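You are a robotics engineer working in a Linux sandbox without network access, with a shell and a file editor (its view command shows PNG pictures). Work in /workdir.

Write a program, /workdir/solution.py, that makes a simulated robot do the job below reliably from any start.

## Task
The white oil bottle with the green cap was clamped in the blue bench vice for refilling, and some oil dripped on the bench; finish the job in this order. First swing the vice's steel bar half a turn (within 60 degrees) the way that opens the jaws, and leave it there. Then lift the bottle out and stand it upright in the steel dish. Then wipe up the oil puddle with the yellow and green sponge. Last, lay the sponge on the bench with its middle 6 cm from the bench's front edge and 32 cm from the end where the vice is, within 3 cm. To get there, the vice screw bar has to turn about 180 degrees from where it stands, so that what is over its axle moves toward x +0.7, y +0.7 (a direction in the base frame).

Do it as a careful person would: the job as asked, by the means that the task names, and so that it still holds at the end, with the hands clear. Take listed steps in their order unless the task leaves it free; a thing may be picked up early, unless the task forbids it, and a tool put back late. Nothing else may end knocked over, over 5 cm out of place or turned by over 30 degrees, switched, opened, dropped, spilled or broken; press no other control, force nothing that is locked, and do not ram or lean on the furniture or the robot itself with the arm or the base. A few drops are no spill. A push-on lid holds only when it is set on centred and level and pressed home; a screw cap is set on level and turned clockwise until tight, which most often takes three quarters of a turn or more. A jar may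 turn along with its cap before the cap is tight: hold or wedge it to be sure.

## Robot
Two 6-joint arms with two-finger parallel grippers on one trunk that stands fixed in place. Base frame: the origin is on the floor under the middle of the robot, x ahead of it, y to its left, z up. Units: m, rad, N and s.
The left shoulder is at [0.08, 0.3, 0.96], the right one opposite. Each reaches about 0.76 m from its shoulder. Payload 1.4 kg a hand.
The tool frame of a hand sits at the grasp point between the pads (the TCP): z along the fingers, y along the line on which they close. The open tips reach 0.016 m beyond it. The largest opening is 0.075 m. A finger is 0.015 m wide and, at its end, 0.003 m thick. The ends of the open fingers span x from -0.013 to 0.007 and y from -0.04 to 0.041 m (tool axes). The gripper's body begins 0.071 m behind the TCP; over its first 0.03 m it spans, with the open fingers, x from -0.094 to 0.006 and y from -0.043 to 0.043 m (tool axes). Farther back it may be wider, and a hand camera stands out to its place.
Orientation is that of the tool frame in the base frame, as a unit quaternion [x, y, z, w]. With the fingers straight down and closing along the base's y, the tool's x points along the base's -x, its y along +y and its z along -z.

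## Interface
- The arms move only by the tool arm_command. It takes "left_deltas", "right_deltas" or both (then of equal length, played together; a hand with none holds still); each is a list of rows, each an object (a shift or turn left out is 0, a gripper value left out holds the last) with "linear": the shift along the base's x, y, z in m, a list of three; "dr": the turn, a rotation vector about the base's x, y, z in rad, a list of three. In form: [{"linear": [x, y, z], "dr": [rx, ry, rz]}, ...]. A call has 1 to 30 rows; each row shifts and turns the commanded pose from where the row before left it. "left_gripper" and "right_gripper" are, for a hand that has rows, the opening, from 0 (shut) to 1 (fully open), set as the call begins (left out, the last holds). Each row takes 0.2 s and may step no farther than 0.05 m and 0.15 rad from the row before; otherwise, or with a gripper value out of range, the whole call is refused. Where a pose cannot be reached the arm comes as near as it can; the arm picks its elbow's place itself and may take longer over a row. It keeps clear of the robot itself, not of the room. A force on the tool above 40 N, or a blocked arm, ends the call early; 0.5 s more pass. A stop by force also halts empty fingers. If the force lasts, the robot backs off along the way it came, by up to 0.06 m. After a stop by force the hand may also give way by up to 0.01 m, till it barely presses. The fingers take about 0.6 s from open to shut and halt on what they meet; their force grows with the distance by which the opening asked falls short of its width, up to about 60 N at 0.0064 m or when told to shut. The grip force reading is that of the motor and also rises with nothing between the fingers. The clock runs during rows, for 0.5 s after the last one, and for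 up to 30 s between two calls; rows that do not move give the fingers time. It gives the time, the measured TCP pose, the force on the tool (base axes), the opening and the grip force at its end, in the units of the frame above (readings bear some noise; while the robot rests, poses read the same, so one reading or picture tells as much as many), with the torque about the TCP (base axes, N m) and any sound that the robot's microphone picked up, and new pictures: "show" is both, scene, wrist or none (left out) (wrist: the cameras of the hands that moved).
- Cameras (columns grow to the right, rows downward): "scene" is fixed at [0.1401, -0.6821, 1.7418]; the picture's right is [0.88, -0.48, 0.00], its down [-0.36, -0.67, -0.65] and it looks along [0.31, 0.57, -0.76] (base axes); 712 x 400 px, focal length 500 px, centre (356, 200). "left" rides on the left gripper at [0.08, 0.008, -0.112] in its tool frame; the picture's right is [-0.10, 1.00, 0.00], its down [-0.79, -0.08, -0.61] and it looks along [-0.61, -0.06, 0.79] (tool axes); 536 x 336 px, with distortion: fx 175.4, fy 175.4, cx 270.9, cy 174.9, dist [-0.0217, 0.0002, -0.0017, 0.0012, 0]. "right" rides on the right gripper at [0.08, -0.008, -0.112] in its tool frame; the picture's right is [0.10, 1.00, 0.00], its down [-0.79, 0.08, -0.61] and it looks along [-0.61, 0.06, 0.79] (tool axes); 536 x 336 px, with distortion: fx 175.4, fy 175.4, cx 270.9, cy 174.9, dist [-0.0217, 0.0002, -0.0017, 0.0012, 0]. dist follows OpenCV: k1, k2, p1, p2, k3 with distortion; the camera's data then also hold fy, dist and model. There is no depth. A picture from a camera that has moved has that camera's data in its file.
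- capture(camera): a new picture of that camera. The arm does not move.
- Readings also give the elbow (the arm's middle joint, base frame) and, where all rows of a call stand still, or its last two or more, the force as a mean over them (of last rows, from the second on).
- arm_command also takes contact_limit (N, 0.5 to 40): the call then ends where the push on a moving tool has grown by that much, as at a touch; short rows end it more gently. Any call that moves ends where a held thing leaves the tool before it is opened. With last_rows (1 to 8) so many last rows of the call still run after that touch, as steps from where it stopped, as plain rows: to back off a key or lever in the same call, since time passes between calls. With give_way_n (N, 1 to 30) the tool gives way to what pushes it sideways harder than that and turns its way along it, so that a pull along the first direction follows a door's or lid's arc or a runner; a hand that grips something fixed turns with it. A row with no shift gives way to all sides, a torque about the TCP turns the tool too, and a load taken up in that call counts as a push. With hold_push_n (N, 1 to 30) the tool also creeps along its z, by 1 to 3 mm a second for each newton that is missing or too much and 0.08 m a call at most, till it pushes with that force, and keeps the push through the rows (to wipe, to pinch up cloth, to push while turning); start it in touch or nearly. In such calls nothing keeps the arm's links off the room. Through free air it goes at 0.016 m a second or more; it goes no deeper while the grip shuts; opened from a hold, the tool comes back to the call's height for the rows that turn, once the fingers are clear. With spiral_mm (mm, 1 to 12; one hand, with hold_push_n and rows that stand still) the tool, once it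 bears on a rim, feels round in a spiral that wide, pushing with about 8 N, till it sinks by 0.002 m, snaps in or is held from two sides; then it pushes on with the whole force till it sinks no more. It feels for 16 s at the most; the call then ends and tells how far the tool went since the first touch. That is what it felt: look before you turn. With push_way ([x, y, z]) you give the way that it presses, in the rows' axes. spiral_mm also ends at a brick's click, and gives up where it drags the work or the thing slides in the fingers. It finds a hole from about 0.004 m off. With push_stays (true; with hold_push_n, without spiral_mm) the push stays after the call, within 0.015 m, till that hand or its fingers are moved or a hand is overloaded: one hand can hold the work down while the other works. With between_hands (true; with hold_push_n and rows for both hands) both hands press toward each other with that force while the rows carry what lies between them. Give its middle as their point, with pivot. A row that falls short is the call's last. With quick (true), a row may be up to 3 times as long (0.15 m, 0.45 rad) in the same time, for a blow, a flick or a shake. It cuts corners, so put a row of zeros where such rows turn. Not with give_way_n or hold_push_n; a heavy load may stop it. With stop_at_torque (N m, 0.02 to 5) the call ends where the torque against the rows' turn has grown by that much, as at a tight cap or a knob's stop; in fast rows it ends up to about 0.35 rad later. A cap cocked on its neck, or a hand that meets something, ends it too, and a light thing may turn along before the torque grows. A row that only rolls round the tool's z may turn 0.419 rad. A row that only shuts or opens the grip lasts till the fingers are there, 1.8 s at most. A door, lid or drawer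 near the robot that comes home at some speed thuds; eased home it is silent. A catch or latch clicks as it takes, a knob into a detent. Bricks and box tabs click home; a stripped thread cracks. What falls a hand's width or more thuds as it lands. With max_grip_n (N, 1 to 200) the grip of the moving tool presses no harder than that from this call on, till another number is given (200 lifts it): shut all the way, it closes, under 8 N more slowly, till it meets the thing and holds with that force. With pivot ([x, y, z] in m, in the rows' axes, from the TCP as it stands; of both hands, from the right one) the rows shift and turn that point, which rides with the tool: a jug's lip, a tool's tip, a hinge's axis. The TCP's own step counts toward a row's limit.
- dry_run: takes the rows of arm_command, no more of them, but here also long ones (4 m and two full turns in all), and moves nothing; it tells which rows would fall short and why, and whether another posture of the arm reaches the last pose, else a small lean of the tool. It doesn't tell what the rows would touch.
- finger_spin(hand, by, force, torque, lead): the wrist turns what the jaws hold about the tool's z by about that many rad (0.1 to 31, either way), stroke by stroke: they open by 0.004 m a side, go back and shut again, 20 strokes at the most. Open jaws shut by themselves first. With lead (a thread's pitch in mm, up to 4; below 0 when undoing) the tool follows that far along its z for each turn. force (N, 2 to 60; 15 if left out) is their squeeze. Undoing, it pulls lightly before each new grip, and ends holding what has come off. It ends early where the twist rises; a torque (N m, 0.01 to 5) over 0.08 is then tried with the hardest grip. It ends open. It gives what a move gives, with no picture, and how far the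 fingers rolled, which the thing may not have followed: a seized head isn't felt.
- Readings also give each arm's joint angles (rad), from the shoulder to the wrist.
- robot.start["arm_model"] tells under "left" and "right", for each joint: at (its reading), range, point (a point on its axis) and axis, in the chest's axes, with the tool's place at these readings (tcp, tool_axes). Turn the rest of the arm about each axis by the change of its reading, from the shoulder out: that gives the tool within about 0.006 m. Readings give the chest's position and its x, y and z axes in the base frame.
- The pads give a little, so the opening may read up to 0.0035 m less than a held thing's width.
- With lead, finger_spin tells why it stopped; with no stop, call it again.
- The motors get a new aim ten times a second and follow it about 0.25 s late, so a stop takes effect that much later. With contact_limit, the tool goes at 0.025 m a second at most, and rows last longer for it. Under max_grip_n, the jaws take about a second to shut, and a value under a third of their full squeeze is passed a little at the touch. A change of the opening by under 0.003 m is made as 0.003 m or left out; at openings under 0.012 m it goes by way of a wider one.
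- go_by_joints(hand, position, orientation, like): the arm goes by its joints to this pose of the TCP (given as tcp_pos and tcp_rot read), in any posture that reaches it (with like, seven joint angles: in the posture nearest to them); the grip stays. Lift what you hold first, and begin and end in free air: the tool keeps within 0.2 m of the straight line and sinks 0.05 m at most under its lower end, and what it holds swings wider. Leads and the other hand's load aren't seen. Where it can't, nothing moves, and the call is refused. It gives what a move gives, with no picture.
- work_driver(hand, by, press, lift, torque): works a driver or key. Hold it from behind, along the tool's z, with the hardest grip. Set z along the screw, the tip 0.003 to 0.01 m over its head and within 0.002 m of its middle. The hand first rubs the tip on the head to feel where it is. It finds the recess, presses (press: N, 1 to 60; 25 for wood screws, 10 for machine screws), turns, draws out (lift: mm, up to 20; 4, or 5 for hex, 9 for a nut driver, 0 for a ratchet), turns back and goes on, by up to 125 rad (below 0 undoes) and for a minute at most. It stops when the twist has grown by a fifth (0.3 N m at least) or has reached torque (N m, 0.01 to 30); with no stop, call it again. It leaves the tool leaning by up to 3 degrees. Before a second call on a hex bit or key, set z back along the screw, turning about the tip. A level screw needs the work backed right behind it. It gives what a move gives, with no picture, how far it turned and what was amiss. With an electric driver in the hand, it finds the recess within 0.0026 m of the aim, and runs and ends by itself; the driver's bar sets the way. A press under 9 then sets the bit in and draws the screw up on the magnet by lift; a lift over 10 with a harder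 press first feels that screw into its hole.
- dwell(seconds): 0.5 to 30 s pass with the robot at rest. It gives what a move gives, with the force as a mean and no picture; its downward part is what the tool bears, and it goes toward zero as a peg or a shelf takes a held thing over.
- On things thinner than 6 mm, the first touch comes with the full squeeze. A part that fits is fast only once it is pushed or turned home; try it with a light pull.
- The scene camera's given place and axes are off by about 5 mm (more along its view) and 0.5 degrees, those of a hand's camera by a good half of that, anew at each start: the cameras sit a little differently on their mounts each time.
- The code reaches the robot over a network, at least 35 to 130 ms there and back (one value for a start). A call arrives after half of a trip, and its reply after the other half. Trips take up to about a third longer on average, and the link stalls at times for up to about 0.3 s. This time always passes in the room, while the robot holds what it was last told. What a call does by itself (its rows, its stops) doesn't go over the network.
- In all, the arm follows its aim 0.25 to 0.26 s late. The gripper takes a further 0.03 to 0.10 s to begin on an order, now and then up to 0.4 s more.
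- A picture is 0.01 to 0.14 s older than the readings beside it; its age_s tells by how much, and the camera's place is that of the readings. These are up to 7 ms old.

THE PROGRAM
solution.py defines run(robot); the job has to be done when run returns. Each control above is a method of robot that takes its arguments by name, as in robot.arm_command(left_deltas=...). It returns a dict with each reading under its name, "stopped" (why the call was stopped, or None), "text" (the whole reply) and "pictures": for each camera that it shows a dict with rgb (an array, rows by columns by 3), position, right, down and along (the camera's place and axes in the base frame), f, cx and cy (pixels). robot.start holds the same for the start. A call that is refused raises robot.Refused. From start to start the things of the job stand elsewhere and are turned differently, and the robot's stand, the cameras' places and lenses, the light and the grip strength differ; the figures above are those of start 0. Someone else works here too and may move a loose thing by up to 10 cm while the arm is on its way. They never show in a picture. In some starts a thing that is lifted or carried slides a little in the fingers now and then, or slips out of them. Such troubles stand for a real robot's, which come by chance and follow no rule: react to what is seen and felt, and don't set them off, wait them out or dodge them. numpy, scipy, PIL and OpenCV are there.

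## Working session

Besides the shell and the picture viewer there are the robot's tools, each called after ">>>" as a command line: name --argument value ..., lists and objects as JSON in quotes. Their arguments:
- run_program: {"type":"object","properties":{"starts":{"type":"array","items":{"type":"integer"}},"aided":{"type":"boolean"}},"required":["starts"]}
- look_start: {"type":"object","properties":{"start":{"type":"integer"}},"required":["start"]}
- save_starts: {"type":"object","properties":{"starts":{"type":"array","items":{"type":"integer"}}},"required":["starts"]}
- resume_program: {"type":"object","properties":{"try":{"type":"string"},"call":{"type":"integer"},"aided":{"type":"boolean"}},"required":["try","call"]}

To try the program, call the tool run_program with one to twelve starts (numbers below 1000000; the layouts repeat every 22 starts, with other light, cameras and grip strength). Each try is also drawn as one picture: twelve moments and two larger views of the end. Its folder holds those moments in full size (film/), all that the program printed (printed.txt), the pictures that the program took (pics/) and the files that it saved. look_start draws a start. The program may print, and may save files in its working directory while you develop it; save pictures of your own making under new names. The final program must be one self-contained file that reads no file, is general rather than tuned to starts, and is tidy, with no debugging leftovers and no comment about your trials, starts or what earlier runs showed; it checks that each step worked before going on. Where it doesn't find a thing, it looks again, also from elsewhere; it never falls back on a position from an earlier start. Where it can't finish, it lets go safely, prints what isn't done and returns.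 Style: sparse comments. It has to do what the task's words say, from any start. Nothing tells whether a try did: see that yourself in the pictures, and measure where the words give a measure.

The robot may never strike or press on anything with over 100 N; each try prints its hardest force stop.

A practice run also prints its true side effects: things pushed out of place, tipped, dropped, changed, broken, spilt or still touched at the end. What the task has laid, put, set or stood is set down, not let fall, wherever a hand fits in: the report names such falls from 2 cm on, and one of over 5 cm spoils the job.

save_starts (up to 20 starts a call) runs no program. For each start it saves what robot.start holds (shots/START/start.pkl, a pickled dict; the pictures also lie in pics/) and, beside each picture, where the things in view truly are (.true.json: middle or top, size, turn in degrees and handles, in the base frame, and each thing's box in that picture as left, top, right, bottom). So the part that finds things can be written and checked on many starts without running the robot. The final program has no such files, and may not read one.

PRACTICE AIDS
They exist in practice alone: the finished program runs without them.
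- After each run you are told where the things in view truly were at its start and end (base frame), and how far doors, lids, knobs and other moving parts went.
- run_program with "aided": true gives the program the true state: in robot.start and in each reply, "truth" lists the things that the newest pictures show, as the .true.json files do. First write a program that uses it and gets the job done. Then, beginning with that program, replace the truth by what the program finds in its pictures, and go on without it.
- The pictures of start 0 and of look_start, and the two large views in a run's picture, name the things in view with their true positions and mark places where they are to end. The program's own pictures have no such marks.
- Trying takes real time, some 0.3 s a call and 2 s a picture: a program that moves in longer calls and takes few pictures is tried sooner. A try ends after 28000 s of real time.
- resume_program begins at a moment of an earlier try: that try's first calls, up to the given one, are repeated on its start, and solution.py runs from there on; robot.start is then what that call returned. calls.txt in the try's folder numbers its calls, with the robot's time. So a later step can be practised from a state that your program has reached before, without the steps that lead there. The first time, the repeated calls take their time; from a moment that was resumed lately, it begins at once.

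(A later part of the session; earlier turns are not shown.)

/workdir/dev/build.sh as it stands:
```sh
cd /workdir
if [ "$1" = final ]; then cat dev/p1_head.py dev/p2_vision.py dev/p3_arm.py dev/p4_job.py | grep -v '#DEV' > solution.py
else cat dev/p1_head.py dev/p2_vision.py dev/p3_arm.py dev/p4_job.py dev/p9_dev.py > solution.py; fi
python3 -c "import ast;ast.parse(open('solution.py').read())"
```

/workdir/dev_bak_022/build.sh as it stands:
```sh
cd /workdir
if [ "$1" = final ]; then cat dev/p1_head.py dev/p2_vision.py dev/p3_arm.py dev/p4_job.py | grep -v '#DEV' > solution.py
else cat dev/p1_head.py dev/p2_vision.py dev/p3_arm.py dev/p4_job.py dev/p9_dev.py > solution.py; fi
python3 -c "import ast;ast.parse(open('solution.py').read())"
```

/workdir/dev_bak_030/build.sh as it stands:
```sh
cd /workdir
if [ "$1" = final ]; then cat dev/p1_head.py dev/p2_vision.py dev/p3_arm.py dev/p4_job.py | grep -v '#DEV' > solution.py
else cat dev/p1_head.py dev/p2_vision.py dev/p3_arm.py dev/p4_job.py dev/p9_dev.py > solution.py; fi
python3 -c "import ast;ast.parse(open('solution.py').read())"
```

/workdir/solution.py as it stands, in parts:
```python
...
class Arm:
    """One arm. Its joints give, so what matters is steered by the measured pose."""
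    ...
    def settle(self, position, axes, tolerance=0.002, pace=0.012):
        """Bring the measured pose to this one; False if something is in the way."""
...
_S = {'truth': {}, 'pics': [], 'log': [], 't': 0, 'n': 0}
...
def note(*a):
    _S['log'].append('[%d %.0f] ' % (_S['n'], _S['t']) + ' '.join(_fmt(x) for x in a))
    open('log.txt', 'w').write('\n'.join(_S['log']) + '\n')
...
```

```bash
cd /workdir; sed -n 288,378p dev/p4_job.py
```

```text
        return best

    def slide(self):
        """How far the held bottle has slid down in the fingers."""
        arm = self.holder
        lean = arm.axes @ attitude(heading_of(arm.axes[:, 2]), self.hold_pitch).T
        unslid = arm.position + (CAP_HEIGHT - BOTTLE_GRASP) * lean[:, 2]
        cap = self.see_cap(arm, unslid, 0.02, lean)
        note('slide', cap is not None and 1000 * (unslid - cap) @ lean[:, 2], 'true', 1000 * (unslid - truth('lid', 'centre')))  #DEV
        return 0 if cap is None else max((unslid - cap) @ lean[:, 2], 0)

    def lift_bottle(self, grasp, axes, shelter):
        """Lift its foot straight up by `shelter` and more, leaning it along the jaws if the reach demands.

        If it sticks, or slides in the fingers before it is out, it is put back."""
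        arm, slid = self.holder, 0
        hinge = self.bench.axes[:, 1] * np.sign(self.bench.axes[:, 0] @ (arm.base - grasp))
        for share in (0.25, 0.5, 0.75, 1, 1, 1):
            rise = share * (shelter + 0.03) + slid
            leans = [turn(hinge * angle) for angle in np.linspace(0, 2.4 * rise, 10)]
            foot = grasp + (rise - BOTTLE_GRASP) * UP
            poses = [(foot + BOTTLE_GRASP * lean[:, 2], lean @ axes) for lean in leans]
            target, leaned = min(poses, key=lambda pose: max(arm.strain(pose[0] + 0.02 * UP, pose[1]), 0.1))
            moved = arm.nudge(target - arm.position, leaned, pace=0.007)
            if not moved or np.linalg.norm(arm.lead()) > 0.04:
                break
            note('lift', 1000 * (arm.position - grasp), 'lead', 1000 * arm.lead(), arm.reply[arm.name + '_joint angles'][3], arm.gap, arm.reply[arm.name + '_grip_force'], truth('silicone oil bottle', 'centre'), truth('silicone oil bottle', 'tilt'), 'pitch', np.degrees(-np.arcsin(arm.axes[2, 2])))  #DEV
            slid = self.slide()
            clearance = arm.position[2] - slid - grasp[2] - shelter
            if clearance > 0.02:
                return True
            if slid > 0.005 and clearance < -0.005:
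                break
        arm.touch_down(grasp + slid * UP, axes, depth=0.012)
        return False

    def pick_bottle(self):
        """Take the bottle low on its cap and lift it clear; False if that did not work."""
        below = (CAP_HEIGHT - BOTTLE_GRASP) * UP
        foot = self.cap[2] - CAP_HEIGHT - BENCH_Z
        shelter = JAW_TOP - foot if foot > DISH_RIM else DISH_RIM
        cap = self.cap + self.offset + 0.008 * UP
        arm, axes = self.plan_bottle(cap - below, self.arms)
        self.holder = arm
        over_jaws = (0.04 + 0.1 * axes[2, 2]) * UP
        self.travel(arm, cap - 0.08 * axes[:, 2] + over_jaws, axes)
        arm.grip(1)
        for doubt, back, above in ((0.04, 0.05, over_jaws), (0.015, 0.025, -below)):
            cap = self.see_cap(arm, cap, doubt)
            if cap is None:
                return False
            _, axes = self.plan_bottle(cap - below, [arm], [heading_of(axes[:, 2])])
            note('bottle plan', arm.name, np.degrees(-np.arcsin(axes[2, 2])), np.degrees(heading_of(axes[:, 2]) - arm.heading_to(cap)), 'strain', arm.strain(cap - below, axes), 'clear', self.room(skip="bottle").clearance(arm, [(cap - below - b * axes[:, 2], axes) for b in (0, 0.025)]))  #DEV
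            if not arm.settle(cap - back * axes[:, 2] + above, axes, 0.005):
                return False
        if not arm.settle(cap - below, axes):
            return False
        arm.grip(0, force=200)
        note('gripped', arm.gap, arm.reply[arm.name + '_grip_force'], 1000 * (arm.position - cap))  #DEV
        if not 0.018 < arm.gap < 0.03:
            return False
        self.offset, self.hold_pitch = cap - self.cap, -np.arcsin(axes[2, 2])
        arm.load = [(arm.axes.T @ (-depth * UP), 0.026) for depth in (0.04, 0.065, 0.092)]
        if not self.lift_bottle(cap - below, axes, shelter):
            return False
        self.cap = None
        return True

    def roomiest_attitude(self, arm, position):
        """Axes for setting the load down there that keep the hand's camera off other things."""
        load, arm.load = arm.load, []
        room, options = self.room(), []
        for swing in (0, -15, 15, -30, 30, -45, 45):
            axes = attitude(arm.heading_to(position) + np.radians(swing), self.hold_pitch)
            if swing == 0 or arm.reaches([position, position + 0.06 * UP], axes):
                clearance = room.clearance(arm, [(position, axes)])[0]
                options.append((min(clearance, 0.02) - 1e-4 * abs(swing), axes))
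        arm.load = load
        return max(options, key=lambda option: option[0])[1]

    def stand_bottle(self):
        arm = self.holder
        for _ in range(5):
            dish = self.dish
            place = dish + self.offset + (DISH_FLOOR + BOTTLE_GRASP) * UP
            axes = self.roomiest_attitude(arm, place)
            self.travel(arm, place + 0.06 * UP, axes)
            self.locate_dish()
            note('over dish', arm.gap, arm.reply[arm.name + '_grip_force'], self.dish, truth('steel parts dish', 'centre'), truth('silicone oil bottle', 'centre'), truth('silicone oil bottle', 'tilt'))  #DEV
            if flat_distance(self.dish, dish) > 0.015:
                continue
```

```bash
cd /workdir; cat dev/p3_arm.py; cat dev/p9_dev.py dev/x_drop.py
```

```text
# ---------------------------------------------------------------- moving

SHOULDER_OUT, UPPER_ARM, FOREARM, FOREARM_KINK = 0.02, 0.264, 0.2522, 0.24
WRIST, TOOL_LENGTH, TOOL_OFFSET, FINGERTIP = 0.0739, 0.1664, 0.044, 0.016
CAMERA = np.array([0.08, 0.0, -0.112])
MOUNT_SHIFTS = np.arange(-0.008, 0.0081, 0.0005)
BALL = np.array([p / np.linalg.norm(p) for p in itertools.product((-1, 0, 1), repeat=3) if any(p)])


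def leaning(heading, tilt):
    return level(heading) * np.sin(tilt) + UP * np.cos(tilt)


class Arm:
    """One arm. Its joints give, so what matters is steered by the measured pose."""

    def __init__(self, robot, name):
        self.robot, self.name = robot, name
        model = robot.start["arm_model"][name]
        chest = np.array(robot.start["chest position"])
        self.base = chest + (*model["point"][0][:2], model["point"][1][2])
        self.limits = np.array(model["range"])[[1, 3, 4, 6], 1]
        self.load = []
        self.mount_scores = -0.02 * (MOUNT_SHIFTS / 0.005) ** 2
        self._read(robot.start)
        self.aim = self.position, self.axes

    def _read(self, reply):
        self.position = np.array(reply[self.name + "_tcp_pos"])
        self.axes = Rotation.from_quat(reply[self.name + "_tcp_rot"]).as_matrix()
        self.gap = reply[self.name + "_finger_gap"]
        self.reply = reply  #DEV

    def heading_to(self, point):
        return heading_of(point - self.base)

    def joints(self, position, axes):
        """Joint angles for a pose, and whether it can be reached with something to spare."""
        wrist = position - TOOL_LENGTH * axes[:, 2] - TOOL_OFFSET * axes[:, 0] - self.base
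        swing = heading_of(wrist)
        side = level(swing + np.pi / 2)
        yaw = np.arcsin(np.clip(axes[:, 2] @ side, -1, 1))
        tilt = np.arctan2(axes[:, 2] @ level(swing), axes[2, 2]) % (2 * np.pi)
        unrolled = side * np.cos(yaw) - leaning(swing, tilt) * np.sin(yaw)
        roll = np.arctan2(np.cross(unrolled, axes[:, 1]) @ axes[:, 2], unrolled @ axes[:, 1])
        out = np.hypot(wrist[0], wrist[1]) - SHOULDER_OUT - WRIST * np.sin(tilt)
        rise = wrist[2] - WRIST * np.cos(tilt)
        span = np.hypot(out, rise)
        bend = np.arccos(np.clip((span ** 2 - UPPER_ARM ** 2 - FOREARM ** 2)
                                 / (2 * UPPER_ARM * FOREARM), -1, 1))
        shoulder = np.arctan2(out, rise) - np.arctan2(FOREARM * np.sin(bend),
                                                      UPPER_ARM + FOREARM * np.cos(bend))
        pitch = tilt - shoulder - bend - FOREARM_KINK
        spare = self.limits - np.abs([shoulder, bend + FOREARM_KINK, pitch, roll])
        fine = (spare.min() > 0.08 and abs(yaw) < 1.35 and abs(swing) < 2.3
                and span < UPPER_ARM + FOREARM - 0.007)
        return np.array([swing, shoulder, bend, pitch, yaw, roll]), fine

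    def reaches(self, positions, axes):
        return all(self.joints(position, axes)[1] for position in positions)

    def strain(self, position, axes):
        """How much straighter the elbow is there than it should be to steer well."""
        return max(0.6 - self.joints(position, axes)[0][2], 0)

    def chain(self, joints):
        """The points from shoulder to wrist, the TCP and the tool's axes at these angles."""
        swing, shoulder, bend, pitch, yaw, roll = joints
        tilt = shoulder + bend + FOREARM_KINK + pitch
        points = self.base + np.cumsum([SHOULDER_OUT * level(swing),
                                        UPPER_ARM * leaning(swing, shoulder),
                                        FOREARM * leaning(swing, shoulder + bend),
                                        WRIST * leaning(swing, tilt)], axis=0)
        side, ahead = level(swing + np.pi / 2), leaning(swing, tilt)
        z = ahead * np.cos(yaw) + side * np.sin(yaw)
        y = side * np.cos(yaw) - ahead * np.sin(yaw)
        y = y * np.cos(roll) + np.cross(z, y) * np.sin(roll)
        axes = np.column_stack([np.cross(y, z), y, z])
        return points, points[-1] + TOOL_LENGTH * z + TOOL_OFFSET * axes[:, 0], axes

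    def balls(self):
        """Centres (tool frame) and radii of balls that cover the hand and its load."""
        half = self.gap / 2
        balls = [((x, side * (half + y), z), radius) for side in (-1, 1) for x, y, z, radius in
                 ((-0.002, 0, 0.006, 0.011), (-0.01, 0.006, -0.025, 0.018), (-0.02, 0.016, -0.055, 0.026))]
        balls += [((-0.044, 0, -0.09), 0.058), ((-0.044, 0, -0.166), 0.045),
                  (CAMERA, 0.018), ((0.03, 0, -0.125), 0.014)] + self.load
        return np.array([centre for centre, _ in balls], float), np.array([r for _, r in balls])

    def gripper_outline(self, position, axes, with_load=True):
        fingers = [(FINGER + (0, self.gap / 2, 0)) * (1, side, 1) for side in (-1, 1)]
        load = [centre + 1.2 * radius * BALL for centre, radius in self.load if with_load]
        return [position + points @ axes.T for points in fingers + [PALM] + load]

    def outline(self, pose=None):
        """Convex bodies that cover the whole arm, for telling what it hides."""
        position, axes = pose or (self.position, self.axes)
        points = self.chain(self.joints(position, axes)[0])[0]
        palm, camera = position + axes @ (-0.044, 0, -0.09), position + axes @ CAMERA
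        links = [(points[0], points[1], 0.055), (points[1], points[2], 0.06),
                 (points[2], points[3], 0.05), (points[3], palm, 0.045), (camera, palm, 0.018),
                 (points[3], points[3] - 0.075 * axes[:, 0], 0.04)]
        return ([np.vstack([a + r * BALL, b + r * BALL]) for a, b, r in links]
                + self.gripper_outline(position, axes))

    def _rows(self, poses, pace, swing_pace):
        rows = []
        for (start, start_axes), (end, end_axes) in zip([self.aim] + poses, poses):
            shift, swing = end - start, turn_between(start_axes, end_axes)
            count = int(max(np.linalg.norm(shift) / pace, np.linalg.norm(swing) / swing_pace)) + 1
            rows += [{"linear": (shift / count).tolist(), "dr": (swing / count).tolist()}] * count
        return rows

    def can_follow(self, poses):
        """Whether the arm gets through these poses without meeting the robot or its own limits."""
        picked = np.unique(np.linspace(0, len(poses) - 1, 25).round().astype(int))
        rows = self._rows([poses[i] for i in picked], 1.0, np.pi)
        return "every row is in reach" in self.robot.dry_run(**{self.name + "_deltas": rows})["text"]

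    def follow(self, poses, pace=0.03, **options):
        """Lead the commanded pose through these poses; False if the robot stopped on the way."""
        rows, lead = self._rows(poses, pace, 0.13), self.lead()
        self.aim = poses[-1]
        for first in range(0, len(rows), 30):
            reply = self.robot.arm_command(**{self.name + "_deltas": rows[first:first + 30]}, **options)
            self._read(reply)
            if reply["stopped"]:
                note('STOPPED', reply['stopped'])  #DEV
                self.aim = self.position, self.axes
            if self.load and (self.gap < 0.008 or "left the tool" in str(reply["stopped"])):
                note('SLIPPED', self.position, self.gap)  #DEV
                self.load, self.aim = [], (self.position, self.axes)
                raise Slipped
            if reply["stopped"]:
                return False
            if "out of reach" in reply["text"]:
                note('SHORT', [v for k, v in reply.items() if 'out of reach' in k])  #DEV
                self.aim = self.position + lead, self.axes
                break
        trace(self)  #DEV
        return True

    def move(self, position, axes=None, pace=0.02):
        return self.follow([(position, self.aim[1] if axes is None else axes)], pace)

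    def nudge(self, shift, axes=None, pace=0.012):
        """Shift the command, and turn it by what the tool lacks of `axes`."""
        swing = np.eye(3) if axes is None else axes @ self.axes.T
        return self.follow([(self.aim[0] + shift, swing @ self.aim[1])], pace)

    def lead(self):
        """How far the command is ahead of the tool; it grows with what the tool pushes on."""
        return self.aim[0] - self.position

    def settle(self, position, axes, tolerance=0.002, pace=0.012):
        """Bring the measured pose to this one; False if something is in the way."""
        for _ in range(7):
            if not self.nudge(position - self.position, axes, pace):
                return False
            if np.linalg.norm(position - self.position) < tolerance:
                return True
            if np.linalg.norm(self.lead()) > 0.03:
                break
        return np.linalg.norm(position - self.position) < 2 * tolerance + 0.002

    def glide(self, start, end, axes, stride=0.008):
        """Go along this line in short steps, each of which makes up for the last one's error."""
        count = int(np.linalg.norm(end - start) / stride) + 1
        points = np.linspace(start, end, count + 1)[1:-1]
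        return (all(self.nudge(point - self.position, axes) for point in points)
                and self.settle(end, axes, 0.003))

    def grip(self, opening, force=None):
        options = {self.name + "_gripper": opening}
        if force:
            options["max_grip_n"] = force
        self.follow([self.aim] * 3, **options)

    def release(self):
        """Ease off, open and draw back."""
        self.nudge(UP * (-self.lead()[2] - 0.005))
        self.load = []
        self.grip(1)
        self.move(self.position - 0.06 * self.axes[:, 2] + 0.02 * UP, self.axes, pace=0.012)

    def touch_down(self, spot, axes, depth=0.03):
        """Lower to the spot and on until the tool stops following; gives how far above it that was."""
        self.settle(spot + 0.012 * UP, axes, 0.004, pace=0.008)
        stalls = 0
        while self.position[2] > spot[2] - depth and stalls < 2:
            before = self.position[2]
            self.nudge(np.r_[spot[:2] - self.position[:2], -0.005], axes, pace=0.003)
            stalled = before - self.position[2] < 0.0022 and self.lead()[2] < -0.008
            stalls = stalls + 1 if stalled else 0
        return self.position[2] - spot[2]

    def look(self, at_load=False):
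        """The hand's view, with the camera set sideways to where the open fingers show it to sit."""
        view = View(self.robot.capture(camera=self.name)["pictures"][self.name])
        if self.gap > 0.07:
            self.mount_scores += finger_symmetry(view, self.position, self.axes, MOUNT_SHIFTS)
        view = view.shifted(-MOUNT_SHIFTS[self.mount_scores.argmax()] * self.axes[:, 1])
        return view.without(self.gripper_outline(self.position, self.axes, not at_load))


class Room:
    """What the hands must keep clear of: upright blocks with rounded outlines, in the bench frame."""

    FIXED = [((-0.16, 0, -0.3), (2.0, 0.8, 0), 0), ((-0.08, 0, 0), (0.08, 0.116, 0.07), 0),
             ((-0.07, -0.08, 0.095), (0.07, 0.035, JAW_TOP), 0),
             ((-0.036, -0.135, 0.025), (0.036, 0.055, JAW_TOP), 0),
             ((-0.08, -0.127, -0.035), (0.08, -0.115, 0.127), 0)]
    CLUTTER = [((-0.16, 0, -0.3), (2.0, 0.8, 0.06), 0)]

    def __init__(self, bench, things):
        self.bench, self.blocks = bench, list(self.FIXED)
        for place, radius, top in things:
            x, y, _ = bench.local(place)
            self.blocks.append(((x, y, 0), (x, y, top), radius))

    def clearance(self, arm, poses, blocks=None):
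        centres, radii = arm.balls()
        points = self.bench.local([position + centres @ axes.T for position, axes in poses])
        gaps = []
        for low, high, radius in blocks or self.blocks:
            outside = np.maximum(np.array(low) - points, points - np.array(high))
            flat = outside[..., :2]
            sideways = np.linalg.norm(np.maximum(flat, 0), axis=-1) + np.minimum(flat.max(axis=-1), 0)
            gaps.append((np.maximum(sideways - radius, outside[..., 2]) - radii).min(axis=1))
        return np.min(gaps, axis=0)

    def route(self, arm, position, axes):
        """Poses that lead there: a straight way out, a swing of the joints, a straight way in."""
        def detours(end, end_axes):
            inward = -level(arm.heading_to(end))
            shifts = [0 * UP] + [UP * h for h in (0.05, 0.1, 0.16)]
            shifts += [way * 0.06 + UP * h for way in (inward, -self.bench.axes[:, 1]) for h in (0.03, 0.1)]
            return [end + s for s in shifts if not s.any() or arm.reaches([end + s], end_axes)]

        def line(start, end, line_axes):
            count = int(np.linalg.norm(end - start) / 0.025) + 1
            return [(point, line_axes) for point in np.linspace(start, end, count + 1)[1:]]

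        routes = []
        for out, into in itertools.product(detours(arm.position, arm.axes), detours(position, axes)):
            first, last = arm.joints(out, arm.axes)[0], arm.joints(into, axes)[0]
            count = int(max(np.abs(last - first).max() / 0.09, np.linalg.norm(into - out) / 0.028)) + 1
            poses = (line(arm.position, out, arm.axes)
                     + [arm.chain(q)[1:] for q in np.linspace(first, last, count + 1)[1:]]
                     + line(into, position, axes))
            steps = np.linalg.norm(np.diff([arm.position] + [p for p, _ in poses], axis=0), axis=1)
            clearance = self.clearance(arm, poses)
            near = np.maximum(0.04 - clearance, 0) / 0.04
            low = np.maximum(0.03 - self.clearance(arm, poses, self.CLUTTER), 0) / 0.06
            routes.append(((steps + 0.005) @ (1 + 60 * near ** 2 + 4 * low), clearance.min(), poses))
        routes.sort(key=lambda route: route[0])
        safe = [poses for _, clearance, poses in routes if clearance > min(routes[0][1] - 0.002, 0.012)]
        best = next((poses for poses in safe[:30] if arm.can_follow(poses)), safe[0])
        note('route', arm.name, len(best), 'clear', self.clearance(arm, best).min().round(3), 'CHOICE %d' % [p is best for p in safe].index(True) if best is not safe[0] else '')  #DEV
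        return best


import pickle, time
np.set_printoptions(precision=4, suppress=True, linewidth=200)
_S = {'truth': {}, 'pics': [], 'log': [], 't': 0, 'n': 0}
def _fmt(a):
    if isinstance(a, (float, np.floating)): return '%.3f' % a
    if isinstance(a, np.ndarray): return str(a.round(1 if np.abs(a).max() > 2 else 3))
    return str(a)
def note(*a):
    _S['log'].append('[%d %.0f] ' % (_S['n'], _S['t']) + ' '.join(_fmt(x) for x in a))
    open('log.txt', 'w').write('\n'.join(_S['log']) + '\n')
def trace(arm):
    r = arm.reply
    note('      .', arm.name, arm.position, 'lead', (1000 * arm.lead()).round(1), 'gap %.4f' % arm.gap, 'gf', r[arm.name + '_grip_force'], 'F', r[arm.name + '_wrist_force'])
def truth(name, key):
    v = _S['truth'].get(name, {}).get(key)
    return np.array(v) if isinstance(v, list) else (v if v is not None else np.nan)
def keep(cam, pic, who):
    import sys
    tag = sys._getframe(3).f_code.co_name
    job = _S.get('job')
    arms = {a.name: (a.position, a.axes, a.gap, a.load) for a in job.arms} if job else None
    st = {k: (((v.origin, v.yaw) if isinstance(v, Frame) else v)) for k, v in vars(job).items() if k in ('bench', 'offset', 'dish', 'cap', 'sponge', 'front', 'end')} if job else None
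    _S['pics'].append((cam, '%s %d' % (tag, _S['n']), pic, {'arms': arms, 'job': st}, copy.deepcopy(_S['truth'])))
class spy:
    def __init__(s, r):
        s.r = r; s.start = r.start; s.Refused = r.Refused; s._see(r.start)
    def _see(s, rep):
        for t in rep.get('truth') or []: _S['truth'][t['name']] = t
        _S['t'] = rep.get('time', _S['t'])
        for k, v in rep.items():
            if 'sound' in k or 'heard' in k or 'micro' in k: note('SOUND', k, v)
    def __getattr__(s, k):
        f = getattr(s.r, k)
        def g(**kw):
            rep = f(**kw); _S['n'] += 1; s._see(rep)
            if k == 'dry_run':
                if 'every row is in reach' not in rep['text']: note('DRY', rep['text'][:200].replace('\n', ' | '))
                return rep
            if k == 'capture': keep(kw['camera'], rep['pictures'][kw['camera']], None)
            extra = set(rep) - _S.setdefault('keys', set()); _S['keys'] |= extra
            if extra and _S['n'] > 12: note('NEWKEYS', {e: str(rep[e])[:150] for e in extra})
            return rep
        return g
_init = Job.__init__
def _init2(self, robot):
    _init(self, robot); _S['job'] = self
Job.__init__ = _init2
def finish():
    pickle.dump(_S['pics'], open('pics.pkl', 'wb'))
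_run = run
def run(robot):
    try: _run(robot)
    except Exception:
        import traceback; note('CRASH', traceback.format_exc()); finish(); raise


# practice only: stage a drop while something is carried
import sys
PLAN = dict(what='bottle', shares=[0.0, 0.15, 0.35, 0.55, 0.8, 0.99])
_getattr = spy.__getattr__
def _staged(s, k):
    g = _getattr(s, k)
    if k != 'arm_command': return g
    def h(**kw):
        job = _S.get('job'); names = []
        f = sys._getframe(1)
        while f: names.append(f.f_code.co_name); f = f.f_back
        if job and job.holder and job.holder.load and 'travel' in names and PLAN['step'] in names and not _S.get('dropped'):
            _S['dropped'] = True
            key = job.holder.name + '_deltas'; rows = kw[key]
            share = PLAN['shares'][int(s.start['pictures']['scene']['rgb'].sum()) % len(PLAN['shares'])]
            n = int(share * len(rows))
            if n: g(**{key: rows[:n]})
            note('STAGED DROP', share, n, len(rows))
            g(**{key: [{}] * 2, job.holder.name + '_gripper': min(1, job.holder.gap / 0.075 + PLAN['extra'])})
            return g(**{key: rows[n:n + 2] + [{}] * 3, job.holder.name + '_gripper': 0})
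        return g(**kw)
    return h
spy.__getattr__ = _staged
```

```bash
cd /workdir; cat dev/p1_head.py; sed -n 1,250p dev/p2_vision.py
```

```text
"""Open the vice, stand the oil bottle in the dish, wipe up the oil and lay the sponge down."""

import copy
import itertools

import cv2
import numpy as np
from scipy.spatial.transform import Rotation

UP = np.array([0.0, 0.0, 1.0])
BENCH_Z, BENCH_THICKNESS = 0.88, 0.045

# The bench frame starts on the bench top under the middle of the vice's fixed jaw.
# Its x runs along the front edge away from the vice's end, its y into the bench.
HUB = np.array([0.0, -0.121, 0.046])
BAR_REACH = 0.075
SLOT_FLOOR, JAW_TOP = 0.062, 0.124
BOTTLE_RADIUS, CAP_HEIGHT = 0.023, 0.119
CLAMPED_CAP = np.array([0.0, -0.024, SLOT_FLOOR + CAP_HEIGHT])
DISH_RADIUS, DISH_RIM, DISH_FLOOR = 0.074, 0.042, 0.014
SPONGE = np.array([0.09, 0.06, 0.032])
GOAL_FROM_END, GOAL_FROM_FRONT = 0.32, 0.06
BOTTLE_GRASP, SPONGE_GRASP = 0.113, 0.025


class Failed(Exception):
    """A step could not be done."""


class Slipped(Exception):
    """What a hand held has left it."""


def turn(vector):
    return Rotation.from_rotvec(vector).as_matrix()


def turn_between(start, end):
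    return Rotation.from_matrix(end @ start.T).as_rotvec()


def level(heading):
    return np.array([np.cos(heading), np.sin(heading), 0.0])


def heading_of(vector):
    return np.arctan2(vector[1], vector[0])


def flat_distance(a, b):
    return np.linalg.norm((a - b)[..., :2], axis=-1)


def wrap(angle, period=2 * np.pi):
    return (angle + period / 2) % period - period / 2


def ramp(value, low, high):
    return np.clip((value - low) / (high - low), 0, 1).astype(np.float32)


def attitude(heading, pitch):
    """Tool axes with the fingers pointing `pitch` below `heading` and closing level."""
    z = level(heading) * np.cos(pitch) - UP * np.sin(pitch)
    y = level(heading + np.pi / 2)
    return np.column_stack([np.cross(y, z), y, z])


class Frame:
    """An upright frame: a place and a heading."""

    def __init__(self, origin, yaw=0.0):
        self.origin, self.yaw = np.array(origin, float), yaw
        self.axes = turn(UP * yaw)

    def world(self, points):
        return self.origin + np.asarray(points) @ self.axes.T

    def local(self, points):
        return (np.asarray(points) - self.origin) @ self.axes

    def shifted(self, shift):
        return Frame(self.origin + shift, self.yaw)


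# ---------------------------------------------------------------- shapes

BLUE, GREEN, YELLOW = "blue", "green", "yellow"


def prism(half_width, profile):
    return np.array([(x, y, z) for y, z in profile for x in (-half_width, half_width)])


def block(half_width, y0, y1, z0, z1):
    return prism(half_width, itertools.product((y0, y1), (z0, z1)))


def slab(half_x, half_y, corner, z0, z1):
    outline = [(half_x - corner, half_y), (half_x, half_y - corner)]
    return np.array([(i * x, j * y, z) for x, y in outline
                     for i in (-1, 1) for j in (-1, 1) for z in (z0, z1)])


def drum(*rings):
    """A round convex body from its (radius, height) rings."""
    around = np.linspace(0, 2 * np.pi, 16, endpoint=False)
    return np.array([(r * np.cos(a), r * np.sin(a), z) for r, z in rings for a in around])


# A shape is a list of convex parts, each with its colour.
BOTTLE = [
    (drum((BOTTLE_RADIUS, -CAP_HEIGHT), (BOTTLE_RADIUS, -0.055)), None),
    (drum((BOTTLE_RADIUS, -0.055), (BOTTLE_RADIUS, -0.044)), GREEN),
    (drum((BOTTLE_RADIUS, -0.044), (BOTTLE_RADIUS, -0.036), (0.01, -0.014)), None),
    (drum((0.012, -0.014), (0.012, -0.012)), GREEN),
    (drum((0.01, -0.012), (0.01, -0.008)), None),
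    (drum((0.012, -0.008), (0.012, 0.008)), GREEN),
]
VICE = [
    (slab(0.081, 0.063, 0.016, 0, 0.011) + (0, 0.057, 0), BLUE),
    (block(0.039, 0.011, 0.112, 0.015, 0.067), BLUE),
    (prism(0.039, [(0.01, 0.067), (0.053, 0.067), (0.031, JAW_TOP), (0.01, JAW_TOP)]), BLUE),
    (block(0.069, 0.01, 0.022, 0.097, JAW_TOP), BLUE),
    (block(0.069, 0, 0.01, 0.097, JAW_TOP), None),
    (block(0.02, -0.059, 0.011, 0.026, 0.062), None),
    (block(0.069, -0.059, -0.048, 0.097, JAW_TOP), None),
    (block(0.069, -0.073, -0.059, 0.097, JAW_TOP), BLUE),
    (prism(0.036, [(-0.059, 0.032), (-0.102, 0.032), (-0.102, 0.07), (-0.079, JAW_TOP),
                   (-0.059, JAW_TOP)]), BLUE),
    (drum((0.012, -0.011), (0.012, 0.019))[:, [0, 2, 1]] + HUB, None),
]
BAR = drum((0.004, -BAR_REACH), (0.004, BAR_REACH))
SPONGE_SHAPE = [
    (slab(SPONGE[0] / 2, SPONGE[1] / 2, 0.003, 0, 0.025), YELLOW),
    (slab(SPONGE[0] / 2, SPONGE[1] / 2, 0.003, 0.025, SPONGE[2]), GREEN),
]
DISH = drum((0.066, 0), (DISH_RADIUS + 0.003, DISH_RIM))
FINGER = np.array([(0.007, 0, 0.016), (0.007, 0.003, 0.016), (-0.008, 0, 0.016),
                   (-0.008, 0.003, 0.016), (0.006, 0, -0.065), (0.006, 0.02, -0.065),
                   (-0.01, 0.042, -0.06), (-0.05, 0.04, -0.06), (-0.06, 0, -0.06)])
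PALM = np.array(list(itertools.product((-0.094, 0.006), (-0.046, 0.046), (-0.064, -0.13))))


class Sponge(Frame):
    """The place under the sponge's middle, x along its length; rolled by 90 degrees, green faces -y."""

    def __init__(self, origin, yaw=0.0, roll=0):
        super().__init__(origin, yaw)
        self.roll, self.on_edge = roll, roll == 90
        self.height = SPONGE[1] if self.on_edge else SPONGE[2]

    def shifted(self, shift):
        return Sponge(self.origin + shift, self.yaw, self.roll)

    def parts(self, eye):
        """From back to front as seen from `eye`."""
        rolled = turn((np.radians(self.roll), 0, 0))
        parts = [((points - SPONGE[2] / 2 * UP) @ rolled.T + self.height / 2 * UP, colour)
                 for points, colour in SPONGE_SHAPE]
        return sorted(placed(parts, self), key=lambda part: -np.linalg.norm(part[0].mean(axis=0) - eye))


def placed(shape, frame):
    return [(frame.world(points), colour) for points, colour in shape]


def bottle_parts(cap, eye):
    """The standing bottle from back to front as seen from `eye`."""
    parts = placed(BOTTLE, Frame(cap))
    return sorted(parts, key=lambda part: -abs(part[0][:, 2].mean() - eye[2]))


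def vice_parts(bench, eye, bar_angle=None):
    """The vice with the bottle in it, from back to front as seen from `eye`."""
    side = bench.local(eye)[1]
    parts = VICE[1:] + [(points + CLAMPED_CAP, None) for points, _ in BOTTLE]
    if bar_angle is not None:
        parts.append((BAR @ turn((0, np.pi / 2 - bar_angle, 0)).T + HUB, None))
    parts.sort(key=lambda part: -abs(part[0][:, 1].mean() - side))
    return placed(VICE[:1] + parts, bench)


# ---------------------------------------------------------------- seeing

class View:
    """A picture with its camera, its white-balanced colours and what of it is in the clear."""

    def __init__(self, picture):
        self.position = np.array(picture["position"], float)
        self.axes = np.array([picture[key] for key in ("right", "down", "along")], float)
        self.focal = np.array([picture["f"], picture.get("fy", picture["f"])])
        self.centre = np.array([picture["cx"], picture["cy"]])
        self.dist = np.array(picture.get("dist", np.zeros(5)), float)
        log = np.log(cv2.GaussianBlur(picture["rgb"].astype(np.float32), (0, 0), 0.6) + 8)
        red, blue = log[..., 0] - log[..., 1], log[..., 2] - log[..., 1]
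        warmth = cv2.blur(red - blue, (5, 5))
        grey = np.abs(warmth - np.percentile(warmth[warmth > -0.35], 22)) < 0.04
        self.red, self.blue = red - np.median(red[grey]), blue - np.median(blue[grey])
        self.light = log.mean(axis=2)
        self.clear = np.ones_like(self.light)
        self.size = np.array(self.light.shape[::-1])
        self.colours = {
            BLUE: ramp(self.blue - self.red, 0.14, 0.42) * ramp(self.blue, 0.02, 0.12),
            GREEN: ramp(-self.red, 0.03, 0.16) * ramp(-self.blue, -0.02, 0.07),
            YELLOW: ramp(-self.red - self.blue, 0.25, 0.5) * ramp(self.red, -0.14, -0.04),
        }

    def project(self, points):
        local = (np.asarray(points) - self.position) @ self.axes.T
        depth = np.maximum(local[..., 2], 0.01)
        x, y = local[..., 0] / depth, local[..., 1] / depth
        k1, k2, p1, p2, k3 = self.dist
        rr = np.minimum(x * x + y * y, 6.0)
        gain = 1 + rr * (k1 + rr * (k2 + rr * k3))
        bent = np.stack([x * gain + 2 * p1 * x * y + p2 * (rr + 2 * x * x),
                         y * gain + 2 * p2 * x * y + p1 * (rr + 2 * y * y)], axis=-1)
        return np.clip(bent * self.focal + self.centre, -3000, 3000)

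    def on_plane(self, pixel, z):
        """Where the pixel's ray meets the height z, or None."""
        flat = np.array([[(np.asarray(pixel) - self.centre) / self.focal]])
        ray = np.append(cv2.undistortPoints(flat, np.eye(3), self.dist)[0, 0], 1) @ self.axes
        length = (z - self.position[2]) / ray[2]
        return self.position + length * ray if length > 0 else None

    def sample(self, image, points):
        pixels = self.project(points).astype(np.float32)
        rows = pixels.reshape(-1, pixels.shape[-2], 2)
        return cv2.remap(image, rows, None, cv2.INTER_LINEAR).reshape(pixels.shape[:-1])

    def scale_at(self, point):
        """Pixels to a metre."""
        return self.focal[0] / max((point - self.position) @ self.axes[2], 0.05)

    def shifted(self, shift):
        view = copy.copy(self)
        view.position = self.position + shift
        return view

    def without(self, bodies, margin=3):
        """This view with the outlines of these convex bodies blanked out."""
        view = copy.copy(self)
        view.clear = self.clear.copy()
        for points in bodies:
            if ((points - self.position) @ self.axes[2]).max() > 0.02:
                hull = cv2.convexHull(np.round(self.project(points)).astype(np.int32))
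                cv2.fillConvexPoly(view.clear, hull, 0)
                cv2.polylines(view.clear, [hull], True, 0, 2 * margin)
        return view

    def blobs(self, colour, least_area):
        """The middle pixels of the patches of this colour, largest first."""
        mask = (self.colours[colour] * self.clear > 0.5).astype(np.uint8)
        count, _, stats, middles = cv2.connectedComponentsWithStats(mask)
        order = sorted(range(1, count), key=lambda i: -stats[i, cv2.CC_STAT_AREA])
        return [middles[i] for i in order if stats[i, cv2.CC_STAT_AREA] >= least_area]


class Fit:
    """The small shift, and turn about a pivot, that lay a shape over its colours in a view."""

    def __init__(self, view, parts, pivot, shift_spread, turn_spread, capture=0.012):
        self.view, self.parts, self.pivot = view, parts, pivot
        self.names = sorted({colour for _, colour in parts if colour})
        self.spread = np.r_[shift_spread, turn_spread].astype(float)
        self.motion, self.overlap, self.seen = np.zeros(6), 0.0, 0.0
        middle = np.vstack([points for points, _ in parts]).mean(axis=0)
        self.scale = view.scale_at(middle)
        reach = int(capture * self.scale) + 1
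        if self._set_window(reach + 4):
            self._jump(middle, reach)
        blur = max(0.005 * self.scale, 1.0)
        while self._set_window(3 * blur + 3):
            self._descend(blur)
            if blur <= 1.0:
                self._grade()
                break
            blur = max(blur / 2, 1.0)
        self.shift, self.turn = self.motion[:3], self.motion[3:]

    def apparent(self, points, motion=None):
        motion = self.motion if motion is None else motion
        return self.pivot + (points + motion[:3] - self.pivot) @ turn(motion[3:]).T

    def _set_window(self, margin):
        coloured = np.vstack([points for points, colour in self.parts if colour])
        pixels = self.view.project(self.apparent(coloured))
        self.low = np.maximum(pixels.min(axis=0) - margin, 0).astype(int)
        self.high = np.minimum(pixels.max(axis=0) + margin, self.view.size).astype(int)
        window = np.s_[self.low[1]:self.high[1], self.low[0]:self.high[0]]
        self.clear = self.view.clear[window]
        self.target = np.array([self.view.colours[name][window] for name in self.names])
        return (self.high - self.low).min() > 4

    def _draw(self, motion, fine=3):
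        width, height = self.high - self.low
        canvas = np.zeros((len(self.names), height * fine, width * fine), np.uint8)
        for points, colour in self.parts:
            pixels = (self.view.project(self.apparent(points, motion)) - self.low + 0.5) * fine - 0.5
            hull = cv2.convexHull(np.round(pixels * 16).astype(np.int32))
            for layer, name in zip(canvas, self.names):
                cv2.fillConvexPoly(layer, hull, 255 * (name == colour), shift=4)
        return np.array([cv2.resize(layer, (width, height), interpolation=cv2.INTER_AREA)
                         for layer in canvas]) / np.float32(255)

    def _jump(self, middle, reach):
        """Start from the best match within so many pixels."""
        score = 0
        for drawn, target in zip(self._draw(self.motion), self.target):
            near = cv2.dilate(drawn, np.ones((9, 9), np.uint8))
            for image, kernel in ((target, 2 * drawn - near), (1, -0.3 * drawn)):
                score += cv2.matchTemplate(np.pad(image * self.clear, reach), kernel, cv2.TM_CCORR)
        jump = np.array(cv2.minMaxLoc(score)[3]) - reach
        moved = middle + 0.01 * np.diag(self.spread[:3])
        slopes = (self.view.project(moved) - self.view.project(middle)) / 0.01
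        self.motion[:3] = self.spread[:3] * np.linalg.lstsq(slopes.T, jump, rcond=0.05)[0]

    def _residual(self, motion, blur):
        stride = int(blur)
        error = (self._draw(motion) - self.target) * self.clear
        return np.concatenate([cv2.GaussianBlur(layer, (0, 0), blur)[::stride, ::stride].ravel()
                               for layer in error])

    def _descend(self, blur, noise=0.6):
        free = np.flatnonzero(self.spread)
        steps = np.repeat([1.0, 10.0], 3) * max(0.8, blur / 3) / self.scale
        prior = np.diag((noise / self.spread[free]) ** 2)
        for _ in range(6):
            residual = self._residual(self.motion, blur)
            slopes = np.array([(self._residual(self.motion + steps * (np.arange(6) == i), blur)
                                - residual) / steps[i] for i in free])
            weighted = slopes / (1 + (residual / 0.6) ** 2)
            change = -np.linalg.solve(weighted @ slopes.T + prior,
```

```bash
cd /workdir; sed -n 250,500p dev/p2_vision.py
```

```text
            change = -np.linalg.solve(weighted @ slopes.T + prior,
                                      weighted @ residual + prior @ self.motion[free])
            self.motion[free] += change
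            if np.abs(change / steps[free]).max() < 0.1:
                break

    def _grade(self):
        drawn = self._draw(self.motion)
        near = cv2.dilate(drawn.max(axis=0), np.ones((7, 7), np.uint8)) * self.clear
        union = (np.maximum(drawn, self.target) * near).sum()
        self.overlap = (np.minimum(drawn, self.target) * near).sum() / max(union, 20)
        self.seen = (drawn * self.clear).sum() / max(drawn.sum(), 1)


def fit_upright(view, parts, frame, swivel=0.3):
    """Slide and swivel a standing shape into place; gives its frame and the overlap."""
    fit = Fit(view, parts, frame.origin, (0.03, 0.03, 0), (0, 0, swivel))
    return Frame(fit.apparent(frame.origin), frame.yaw + fit.turn[2]), fit.overlap


def within_reach(point):
    return point is not None and point[0] > 0 and np.hypot(point[0], abs(point[1]) - 0.3) < 0.95


def find_vice(view):
    """The bench frame, from the blue vice with the bottle in it."""
    blue = np.array([(x, y, z) for x in (-0.025, 0.025) for y, z in
                     ((0.1, 0.067), (0.065, 0.067), (0.025, 0.12), (-0.07, 0.12), (-0.088, 0.085))]
                    + [(x, y, z) for x in (-0.058, 0.058) for y, z in
                       ((0.05, 0.015), (0.016, JAW_TOP), (-0.066, JAW_TOP))])
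    probes = np.vstack([blue, CLAMPED_CAP, CLAMPED_CAP - 0.03 * UP])
    blur = {name: cv2.GaussianBlur(view.colours[name], (0, 0), 1.5) for name in (BLUE, GREEN)}
    grid = np.array([(x, y, 0) for x, y in itertools.product(np.arange(-0.13, 0.131, 0.01), repeat=2)])
    best, best_overlap = None, 0.6
    for pixel in view.blobs(BLUE, 60)[:8]:
        spot = view.on_plane(pixel, BENCH_Z + 0.07)
        if not within_reach(spot):
            continue
        origins, guesses = grid + (spot[0], spot[1], BENCH_Z), []
        for yaw in np.radians(np.arange(-180, 180, 10)):
            points = origins[:, None] + probes @ turn(UP * yaw).T
            hits, green = view.sample(blur[BLUE], points), view.sample(blur[GREEN], points)
            score = hits[:, :-2].mean(axis=1) - 0.3 * hits[:, -2:].mean(axis=1) + 0.3 * green[:, -2]
            guesses.append((score.max(), Frame(origins[score.argmax()], yaw)))
        for score, guess in sorted(guesses, key=lambda item: -item[0])[:3]:
            if score > 0.45:
                frame, overlap = fit_upright(view, vice_parts(guess, view.position), guess)
                cap = frame.world([CLAMPED_CAP])
                capped = view.sample(np.maximum(blur[GREEN], 1 - view.clear), cap)[0] > 0.25
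                if overlap > best_overlap and (capped or overlap > 0.8):
                    best, best_overlap = frame, overlap
    return best


def find_bench(view):
    """The bench frame set square to the front edge, and that edge's y in it."""
    vice = find_vice(view)
    if vice is None:
        return None
    ys = np.arange(-0.03, 0.0301, 0.001)
    rims = (0, -BENCH_THICKNESS) if vice.local(view.position)[1] < 0 else (0,)

    def steps(frame, z):
        grid = bench_grid(frame, z, 0.001, x=(0.1, 0.9), y=(ys[0], ys[-1] + 1e-4))[:, ::6]
        known = view.sample(view.clear, grid).min(axis=0) > 0.9
        if known.sum() < 20:
            return 0
        return sum(np.abs(np.median(np.gradient(view.sample(image, grid)[:, known], axis=0), axis=1))
                   for image in (view.light, view.red - view.blue))

    swings = np.radians(np.arange(-7, 7.01, 0.25))
    frames = [Frame(vice.origin, vice.yaw + swing) for swing in swings]
    score = np.array([sum(steps(frame, z) for z in rims) * np.exp(-(ys / 0.014) ** 2 - (swing / 0.14) ** 2)
                      for frame, swing in zip(frames, swings)])
    if score.max() < 0.015:
        return None
    which, where = np.unravel_index(score.argmax(), score.shape)
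    square = frames[which]
    bench, _ = fit_upright(view, vice_parts(square, view.position), square, swivel=0)
    return bench, ys[where] - square.local(bench.origin)[1]


def find_bench_end(view, bench, fit):
    """The x at which the wood of the bench's front face ends beside the vice."""
    xs = np.arange(0, -0.5, -0.002)
    points = fit.apparent(bench.world([[(x, 0, z) for x in xs] for z in (-0.012, -0.02, -0.028)]))
    wood = np.median(view.sample(view.red - view.blue, points), axis=0) > 0.17
    known = view.sample(view.clear, points).min(axis=0) > 0.9
    for i in range(12, len(xs) - 8):
        if known[i - 8:i + 8].all() and wood[i - 8:i].all() and not wood[i:i + 8].any():
            return xs[i] + 0.001
    return None


def find_bar(view, bench, fit):
    """The bar's angle from the bench's x towards up, modulo half a turn: a grey strip through the hub."""
    angles = np.radians(np.arange(0, 180, 1.5))
    radii = np.linspace(0.024, BAR_REACH - 0.009, 12)
    along = np.column_stack([np.cos(angles), 0 * angles, np.sin(angles)])[:, None, None]
    across = np.column_stack([-np.sin(angles), 0 * angles, np.cos(angles)])[:, None, None]
    offsets = np.arange(-0.017, 0.0171, 0.001)
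    strip = HUB + along * np.r_[radii, -radii][:, None, None] + across * offsets[:, None]

    def read(image, shift=0.0):
        points = bench.world(strip + shift).reshape(-1, 3)
        return view.sample(image, fit.apparent(points).reshape(strip.shape))

    def slope(direction):
        return sum(np.abs(read(image, 0.001 * direction) - read(image, -0.001 * direction))
                   for image in (view.light, view.red - view.blue))

    edge = ramp(slope(across) - slope(along), 0.03, 0.25)
    warmth, clear = read(view.red - view.blue), read(view.clear) > 0.9
    steel = ramp(warmth, -0.4, -0.2) * ramp(warmth, 0.4, 0.25)
    scores = []
    for k in range(5, len(offsets) - 5):
        sides = np.sqrt(edge[..., k - 5:k - 1].max(axis=2) * edge[..., k + 2:k + 6].max(axis=2))
        known = clear[..., k - 5:k + 6].all(axis=2)
        score = (sides * steel[..., k] * known).sum(axis=1) / np.maximum(known.sum(axis=1), 14)
        scores.append((score + np.roll(score, 1) + np.roll(score, -1)) / 3 - (offsets[k] / 0.04) ** 2)
    score = np.max(scores, axis=0)
    find_bar.score = score  #DEV
    return angles[score.argmax()] if score.max() > 0.5 else None


def bench_grid(bench, z, step, x=(-0.1, 0.9), y=(-0.06, 0.42)):
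    across, deep = np.meshgrid(np.arange(*x, step), np.arange(*y, step))
    return bench.world(np.dstack([across, deep, np.full_like(across, z)]))


def find_dish(view, bench, step=0.003):
    """The place under the dish's middle: a colourless disc with warm wood all round."""
    grid = bench_grid(bench, DISH_RIM, step)
    known = view.sample(view.clear, grid) * ramp(view.sample(view.light, grid), 3.0, 3.5)
    warmth = view.sample(view.red - view.blue, grid)
    steel = (ramp(-warmth, -0.26, -0.16) * ramp(warmth, -0.25, -0.1)
             * ramp(view.sample(view.red + view.blue, grid), -0.25, -0.15))
    wood = ramp(warmth, 0.16, 0.26)
    reach = int(0.095 / step)
    radius = np.hypot(*np.mgrid[-reach:reach + 1, -reach:reach + 1]) * step

    def share(image, inner, outer):
        ring = ((radius >= inner) & (radius < outer)).astype(np.float32)
        total = cv2.filter2D(known, -1, ring, borderType=cv2.BORDER_CONSTANT)
        hits = cv2.filter2D(image * known, -1, ring, borderType=cv2.BORDER_CONSTANT)
        return hits / np.maximum(total, 0.45 * ring.sum())

    score = (share(steel, 0, DISH_RADIUS) * share(steel, 0.058, DISH_RADIUS)
             * share(wood, DISH_RADIUS + 0.002, 0.092))
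    if score.max() < 0.68:
        return None
    return grid[np.unravel_index(score.argmax(), score.shape)] - DISH_RIM * UP


def find_sponge(view, bench):
    """The sponge, lying on either face or standing on a long edge."""
    best, best_overlap = None, 0.6
    for roll, colour in ((0, GREEN), (180, YELLOW), (90, YELLOW), (90, GREEN)):
        for pixel in view.blobs(colour, 60)[:5]:
            spot = view.on_plane(pixel, bench.origin[2] + SPONGE[2])
            if not within_reach(spot) or bench.local(spot)[1] < -0.04:
                continue
            for yaw in np.radians(np.arange(0, 360 if roll == 90 else 180, 45)):
                guess = Sponge(spot - SPONGE[2] * UP, yaw, roll)
                frame, overlap = fit_upright(view, guess.parts(view.position), guess)
                if overlap > best_overlap:
                    best, best_overlap = Sponge(frame.origin, frame.yaw, roll), overlap
        note('find_sponge', roll, colour, best and best.roll, best_overlap)  #DEV
        if best_overlap > 0.8:
            break
    return best


def shows_bottle(view, cap):
    """Whether a white shoulder shows there between a dark cap and a dark band."""
    facing = np.array([level(heading_of(view.position - cap) + a) for a in np.linspace(-0.5, 0.5, 5)])

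    def read(image, radius, height):
        return np.median(view.sample(image, cap + radius * facing + height * UP))

    clear, light, warmth = (read(image, 0.018, -0.028)
                            for image in (view.clear, view.light, view.red - view.blue))
    band = min(read(view.light, BOTTLE_RADIUS, height) for height in (-0.046, -0.05, -0.054))
    return clear > 0.9 and warmth < 0.2 and light > max(read(view.light, 0.012, 0.002), band) + 0.35


def footing(bench, dish, point):
    """How high the bottle would stand there: in the vice, on a jaw, in the dish or on the bench."""
    x, y, _ = bench.local(point) - CLAMPED_CAP
    if abs(x) < 0.04 and abs(y) < 0.02:
        return SLOT_FLOOR
    if abs(x) < 0.08 and abs(y) < 0.065:
        return JAW_TOP
    if flat_distance(point, dish) < DISH_RADIUS:
        return DISH_FLOOR
    return 0 if bench.local(point)[1] > 0 else None


def find_bottle(view, bench, dish):
    """The cap of the standing bottle."""
    best, best_overlap = None, 0.45
    for pixel, foot in itertools.product(view.blobs(GREEN, 15)[:8], (SLOT_FLOOR, DISH_FLOOR, 0, JAW_TOP)):
        cap = view.on_plane(pixel, BENCH_Z + foot + CAP_HEIGHT)
        if within_reach(cap) and footing(bench, dish, cap) == foot:
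            frame, overlap = fit_upright(view, bottle_parts(cap, view.position), Frame(cap))
            if overlap > best_overlap and shows_bottle(view, frame.origin):
                best, best_overlap = frame.origin, overlap + 0.1
    note('find_bottle', best, best_overlap)  #DEV
    return best


def find_oil(view, grid, cell):
    """Which of the bench's points are yellower than its wood, and which are in sight at all."""
    strong = sum(view.colours.values())
    clear = view.clear * (cv2.dilate(strong, np.ones((7, 7), np.uint8)) < 0.6)
    known = view.sample(clear.astype(np.float32), grid) > 0.9
    red, blue, light = (view.sample(image, grid) for image in (view.red, view.blue, view.light))
    warm = known & (red - blue > 0.2)
    if warm.sum() < 200:
        return np.zeros_like(known), np.zeros_like(known)
    warm &= light > np.median(light[warm]) - 0.6
    tint = (np.median((red + blue)[warm]) - red - blue) * warm
    find_oil.tint = tint  #DEV
    oil = (cv2.GaussianBlur(tint, (0, 0), 1.0) > 0.075) & warm
    count, labels, stats, _ = cv2.connectedComponentsWithStats(oil.astype(np.uint8))
    patches = [i for i in range(1, count) if stats[i, cv2.CC_STAT_AREA] * cell ** 2 > 8e-5]
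    return np.isin(labels, patches), known


def finger_symmetry(view, position, axes, shifts):
    """How well the open fingers mirror each other about each of these shifts along the tool's y."""
    ys, zs = np.meshgrid(np.arange(0.032, 0.058, 0.0005), np.arange(-0.03, 0.0121, 0.001))

    def slope(across):
        points = position + np.dstack([0 * zs, across, zs]) @ axes.T
        return np.tanh(np.gradient(view.sample(view.light, points), axis=1) / 0.05)

    return np.array([(slope(shift + ys) * slope(shift - ys)).mean() for shift in shifts])


def largest_patch(mask, cells=4):
    """The part of the mask that holds most of it, bridging gaps of twice that many cells."""
    kernel = cv2.getStructuringElement(cv2.MORPH_ELLIPSE, (2 * cells + 1, 2 * cells + 1))
    _, labels = cv2.connectedComponents(cv2.dilate(mask.astype(np.uint8), kernel))
    return mask & (labels == np.bincount(labels[mask], minlength=1).argmax())
```

```bash
cd /workdir; cat > dev/x_edge.py <<'EOF'


# practice only: miss the sponge sideways at the first descent
_glide = Arm.glide
def _glide2(self, start, end, axes, stride=0.008):
    if not _S.get('missed'):
        _S['missed'] = True
        k = int(self.robot.start['pictures']['scene']['rgb'].sum()) % 4
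        off = (0.0075, -0.0075, 0.011, -0.011)[k] * axes[:, 1]
        note('STAGED MISS', k)
        self.settle(start + off, axes, 0.0015)
        return _glide(self, start + off, end + off, axes, stride)
    return _glide(self, start, end, axes, stride)
Arm.glide = _glide2
EOF
sh dev/build.sh; cat dev/x_edge.py >> solution.py; cat tmp/ev.sh; ls runs | tail -12
```

```text
for d in /workdir/runs/$1*; do echo "== $(basename $d)"; grep -v '      \.' $d/log.txt | grep -E "${2:-slide|gripped|SLIP|SOUND|FAILED|CRASH|hover|at sponge|sponge fit|laid|tip }" | grep -v NEWKEYS | sed 's/  */ /g; s/\[ /[/g; s/true \[.*//; s/err \[.*//; s/mount.*//' | cut -c1-110 | awk '{ if ($3=="slide") printf "%s ", $4; else print }'; done
031_start79
031_start80
031_start85
031_start90
032_start71
033_start71
034_start71
035_start1036
035_start71
035_start72
035_start73
035_start76
```

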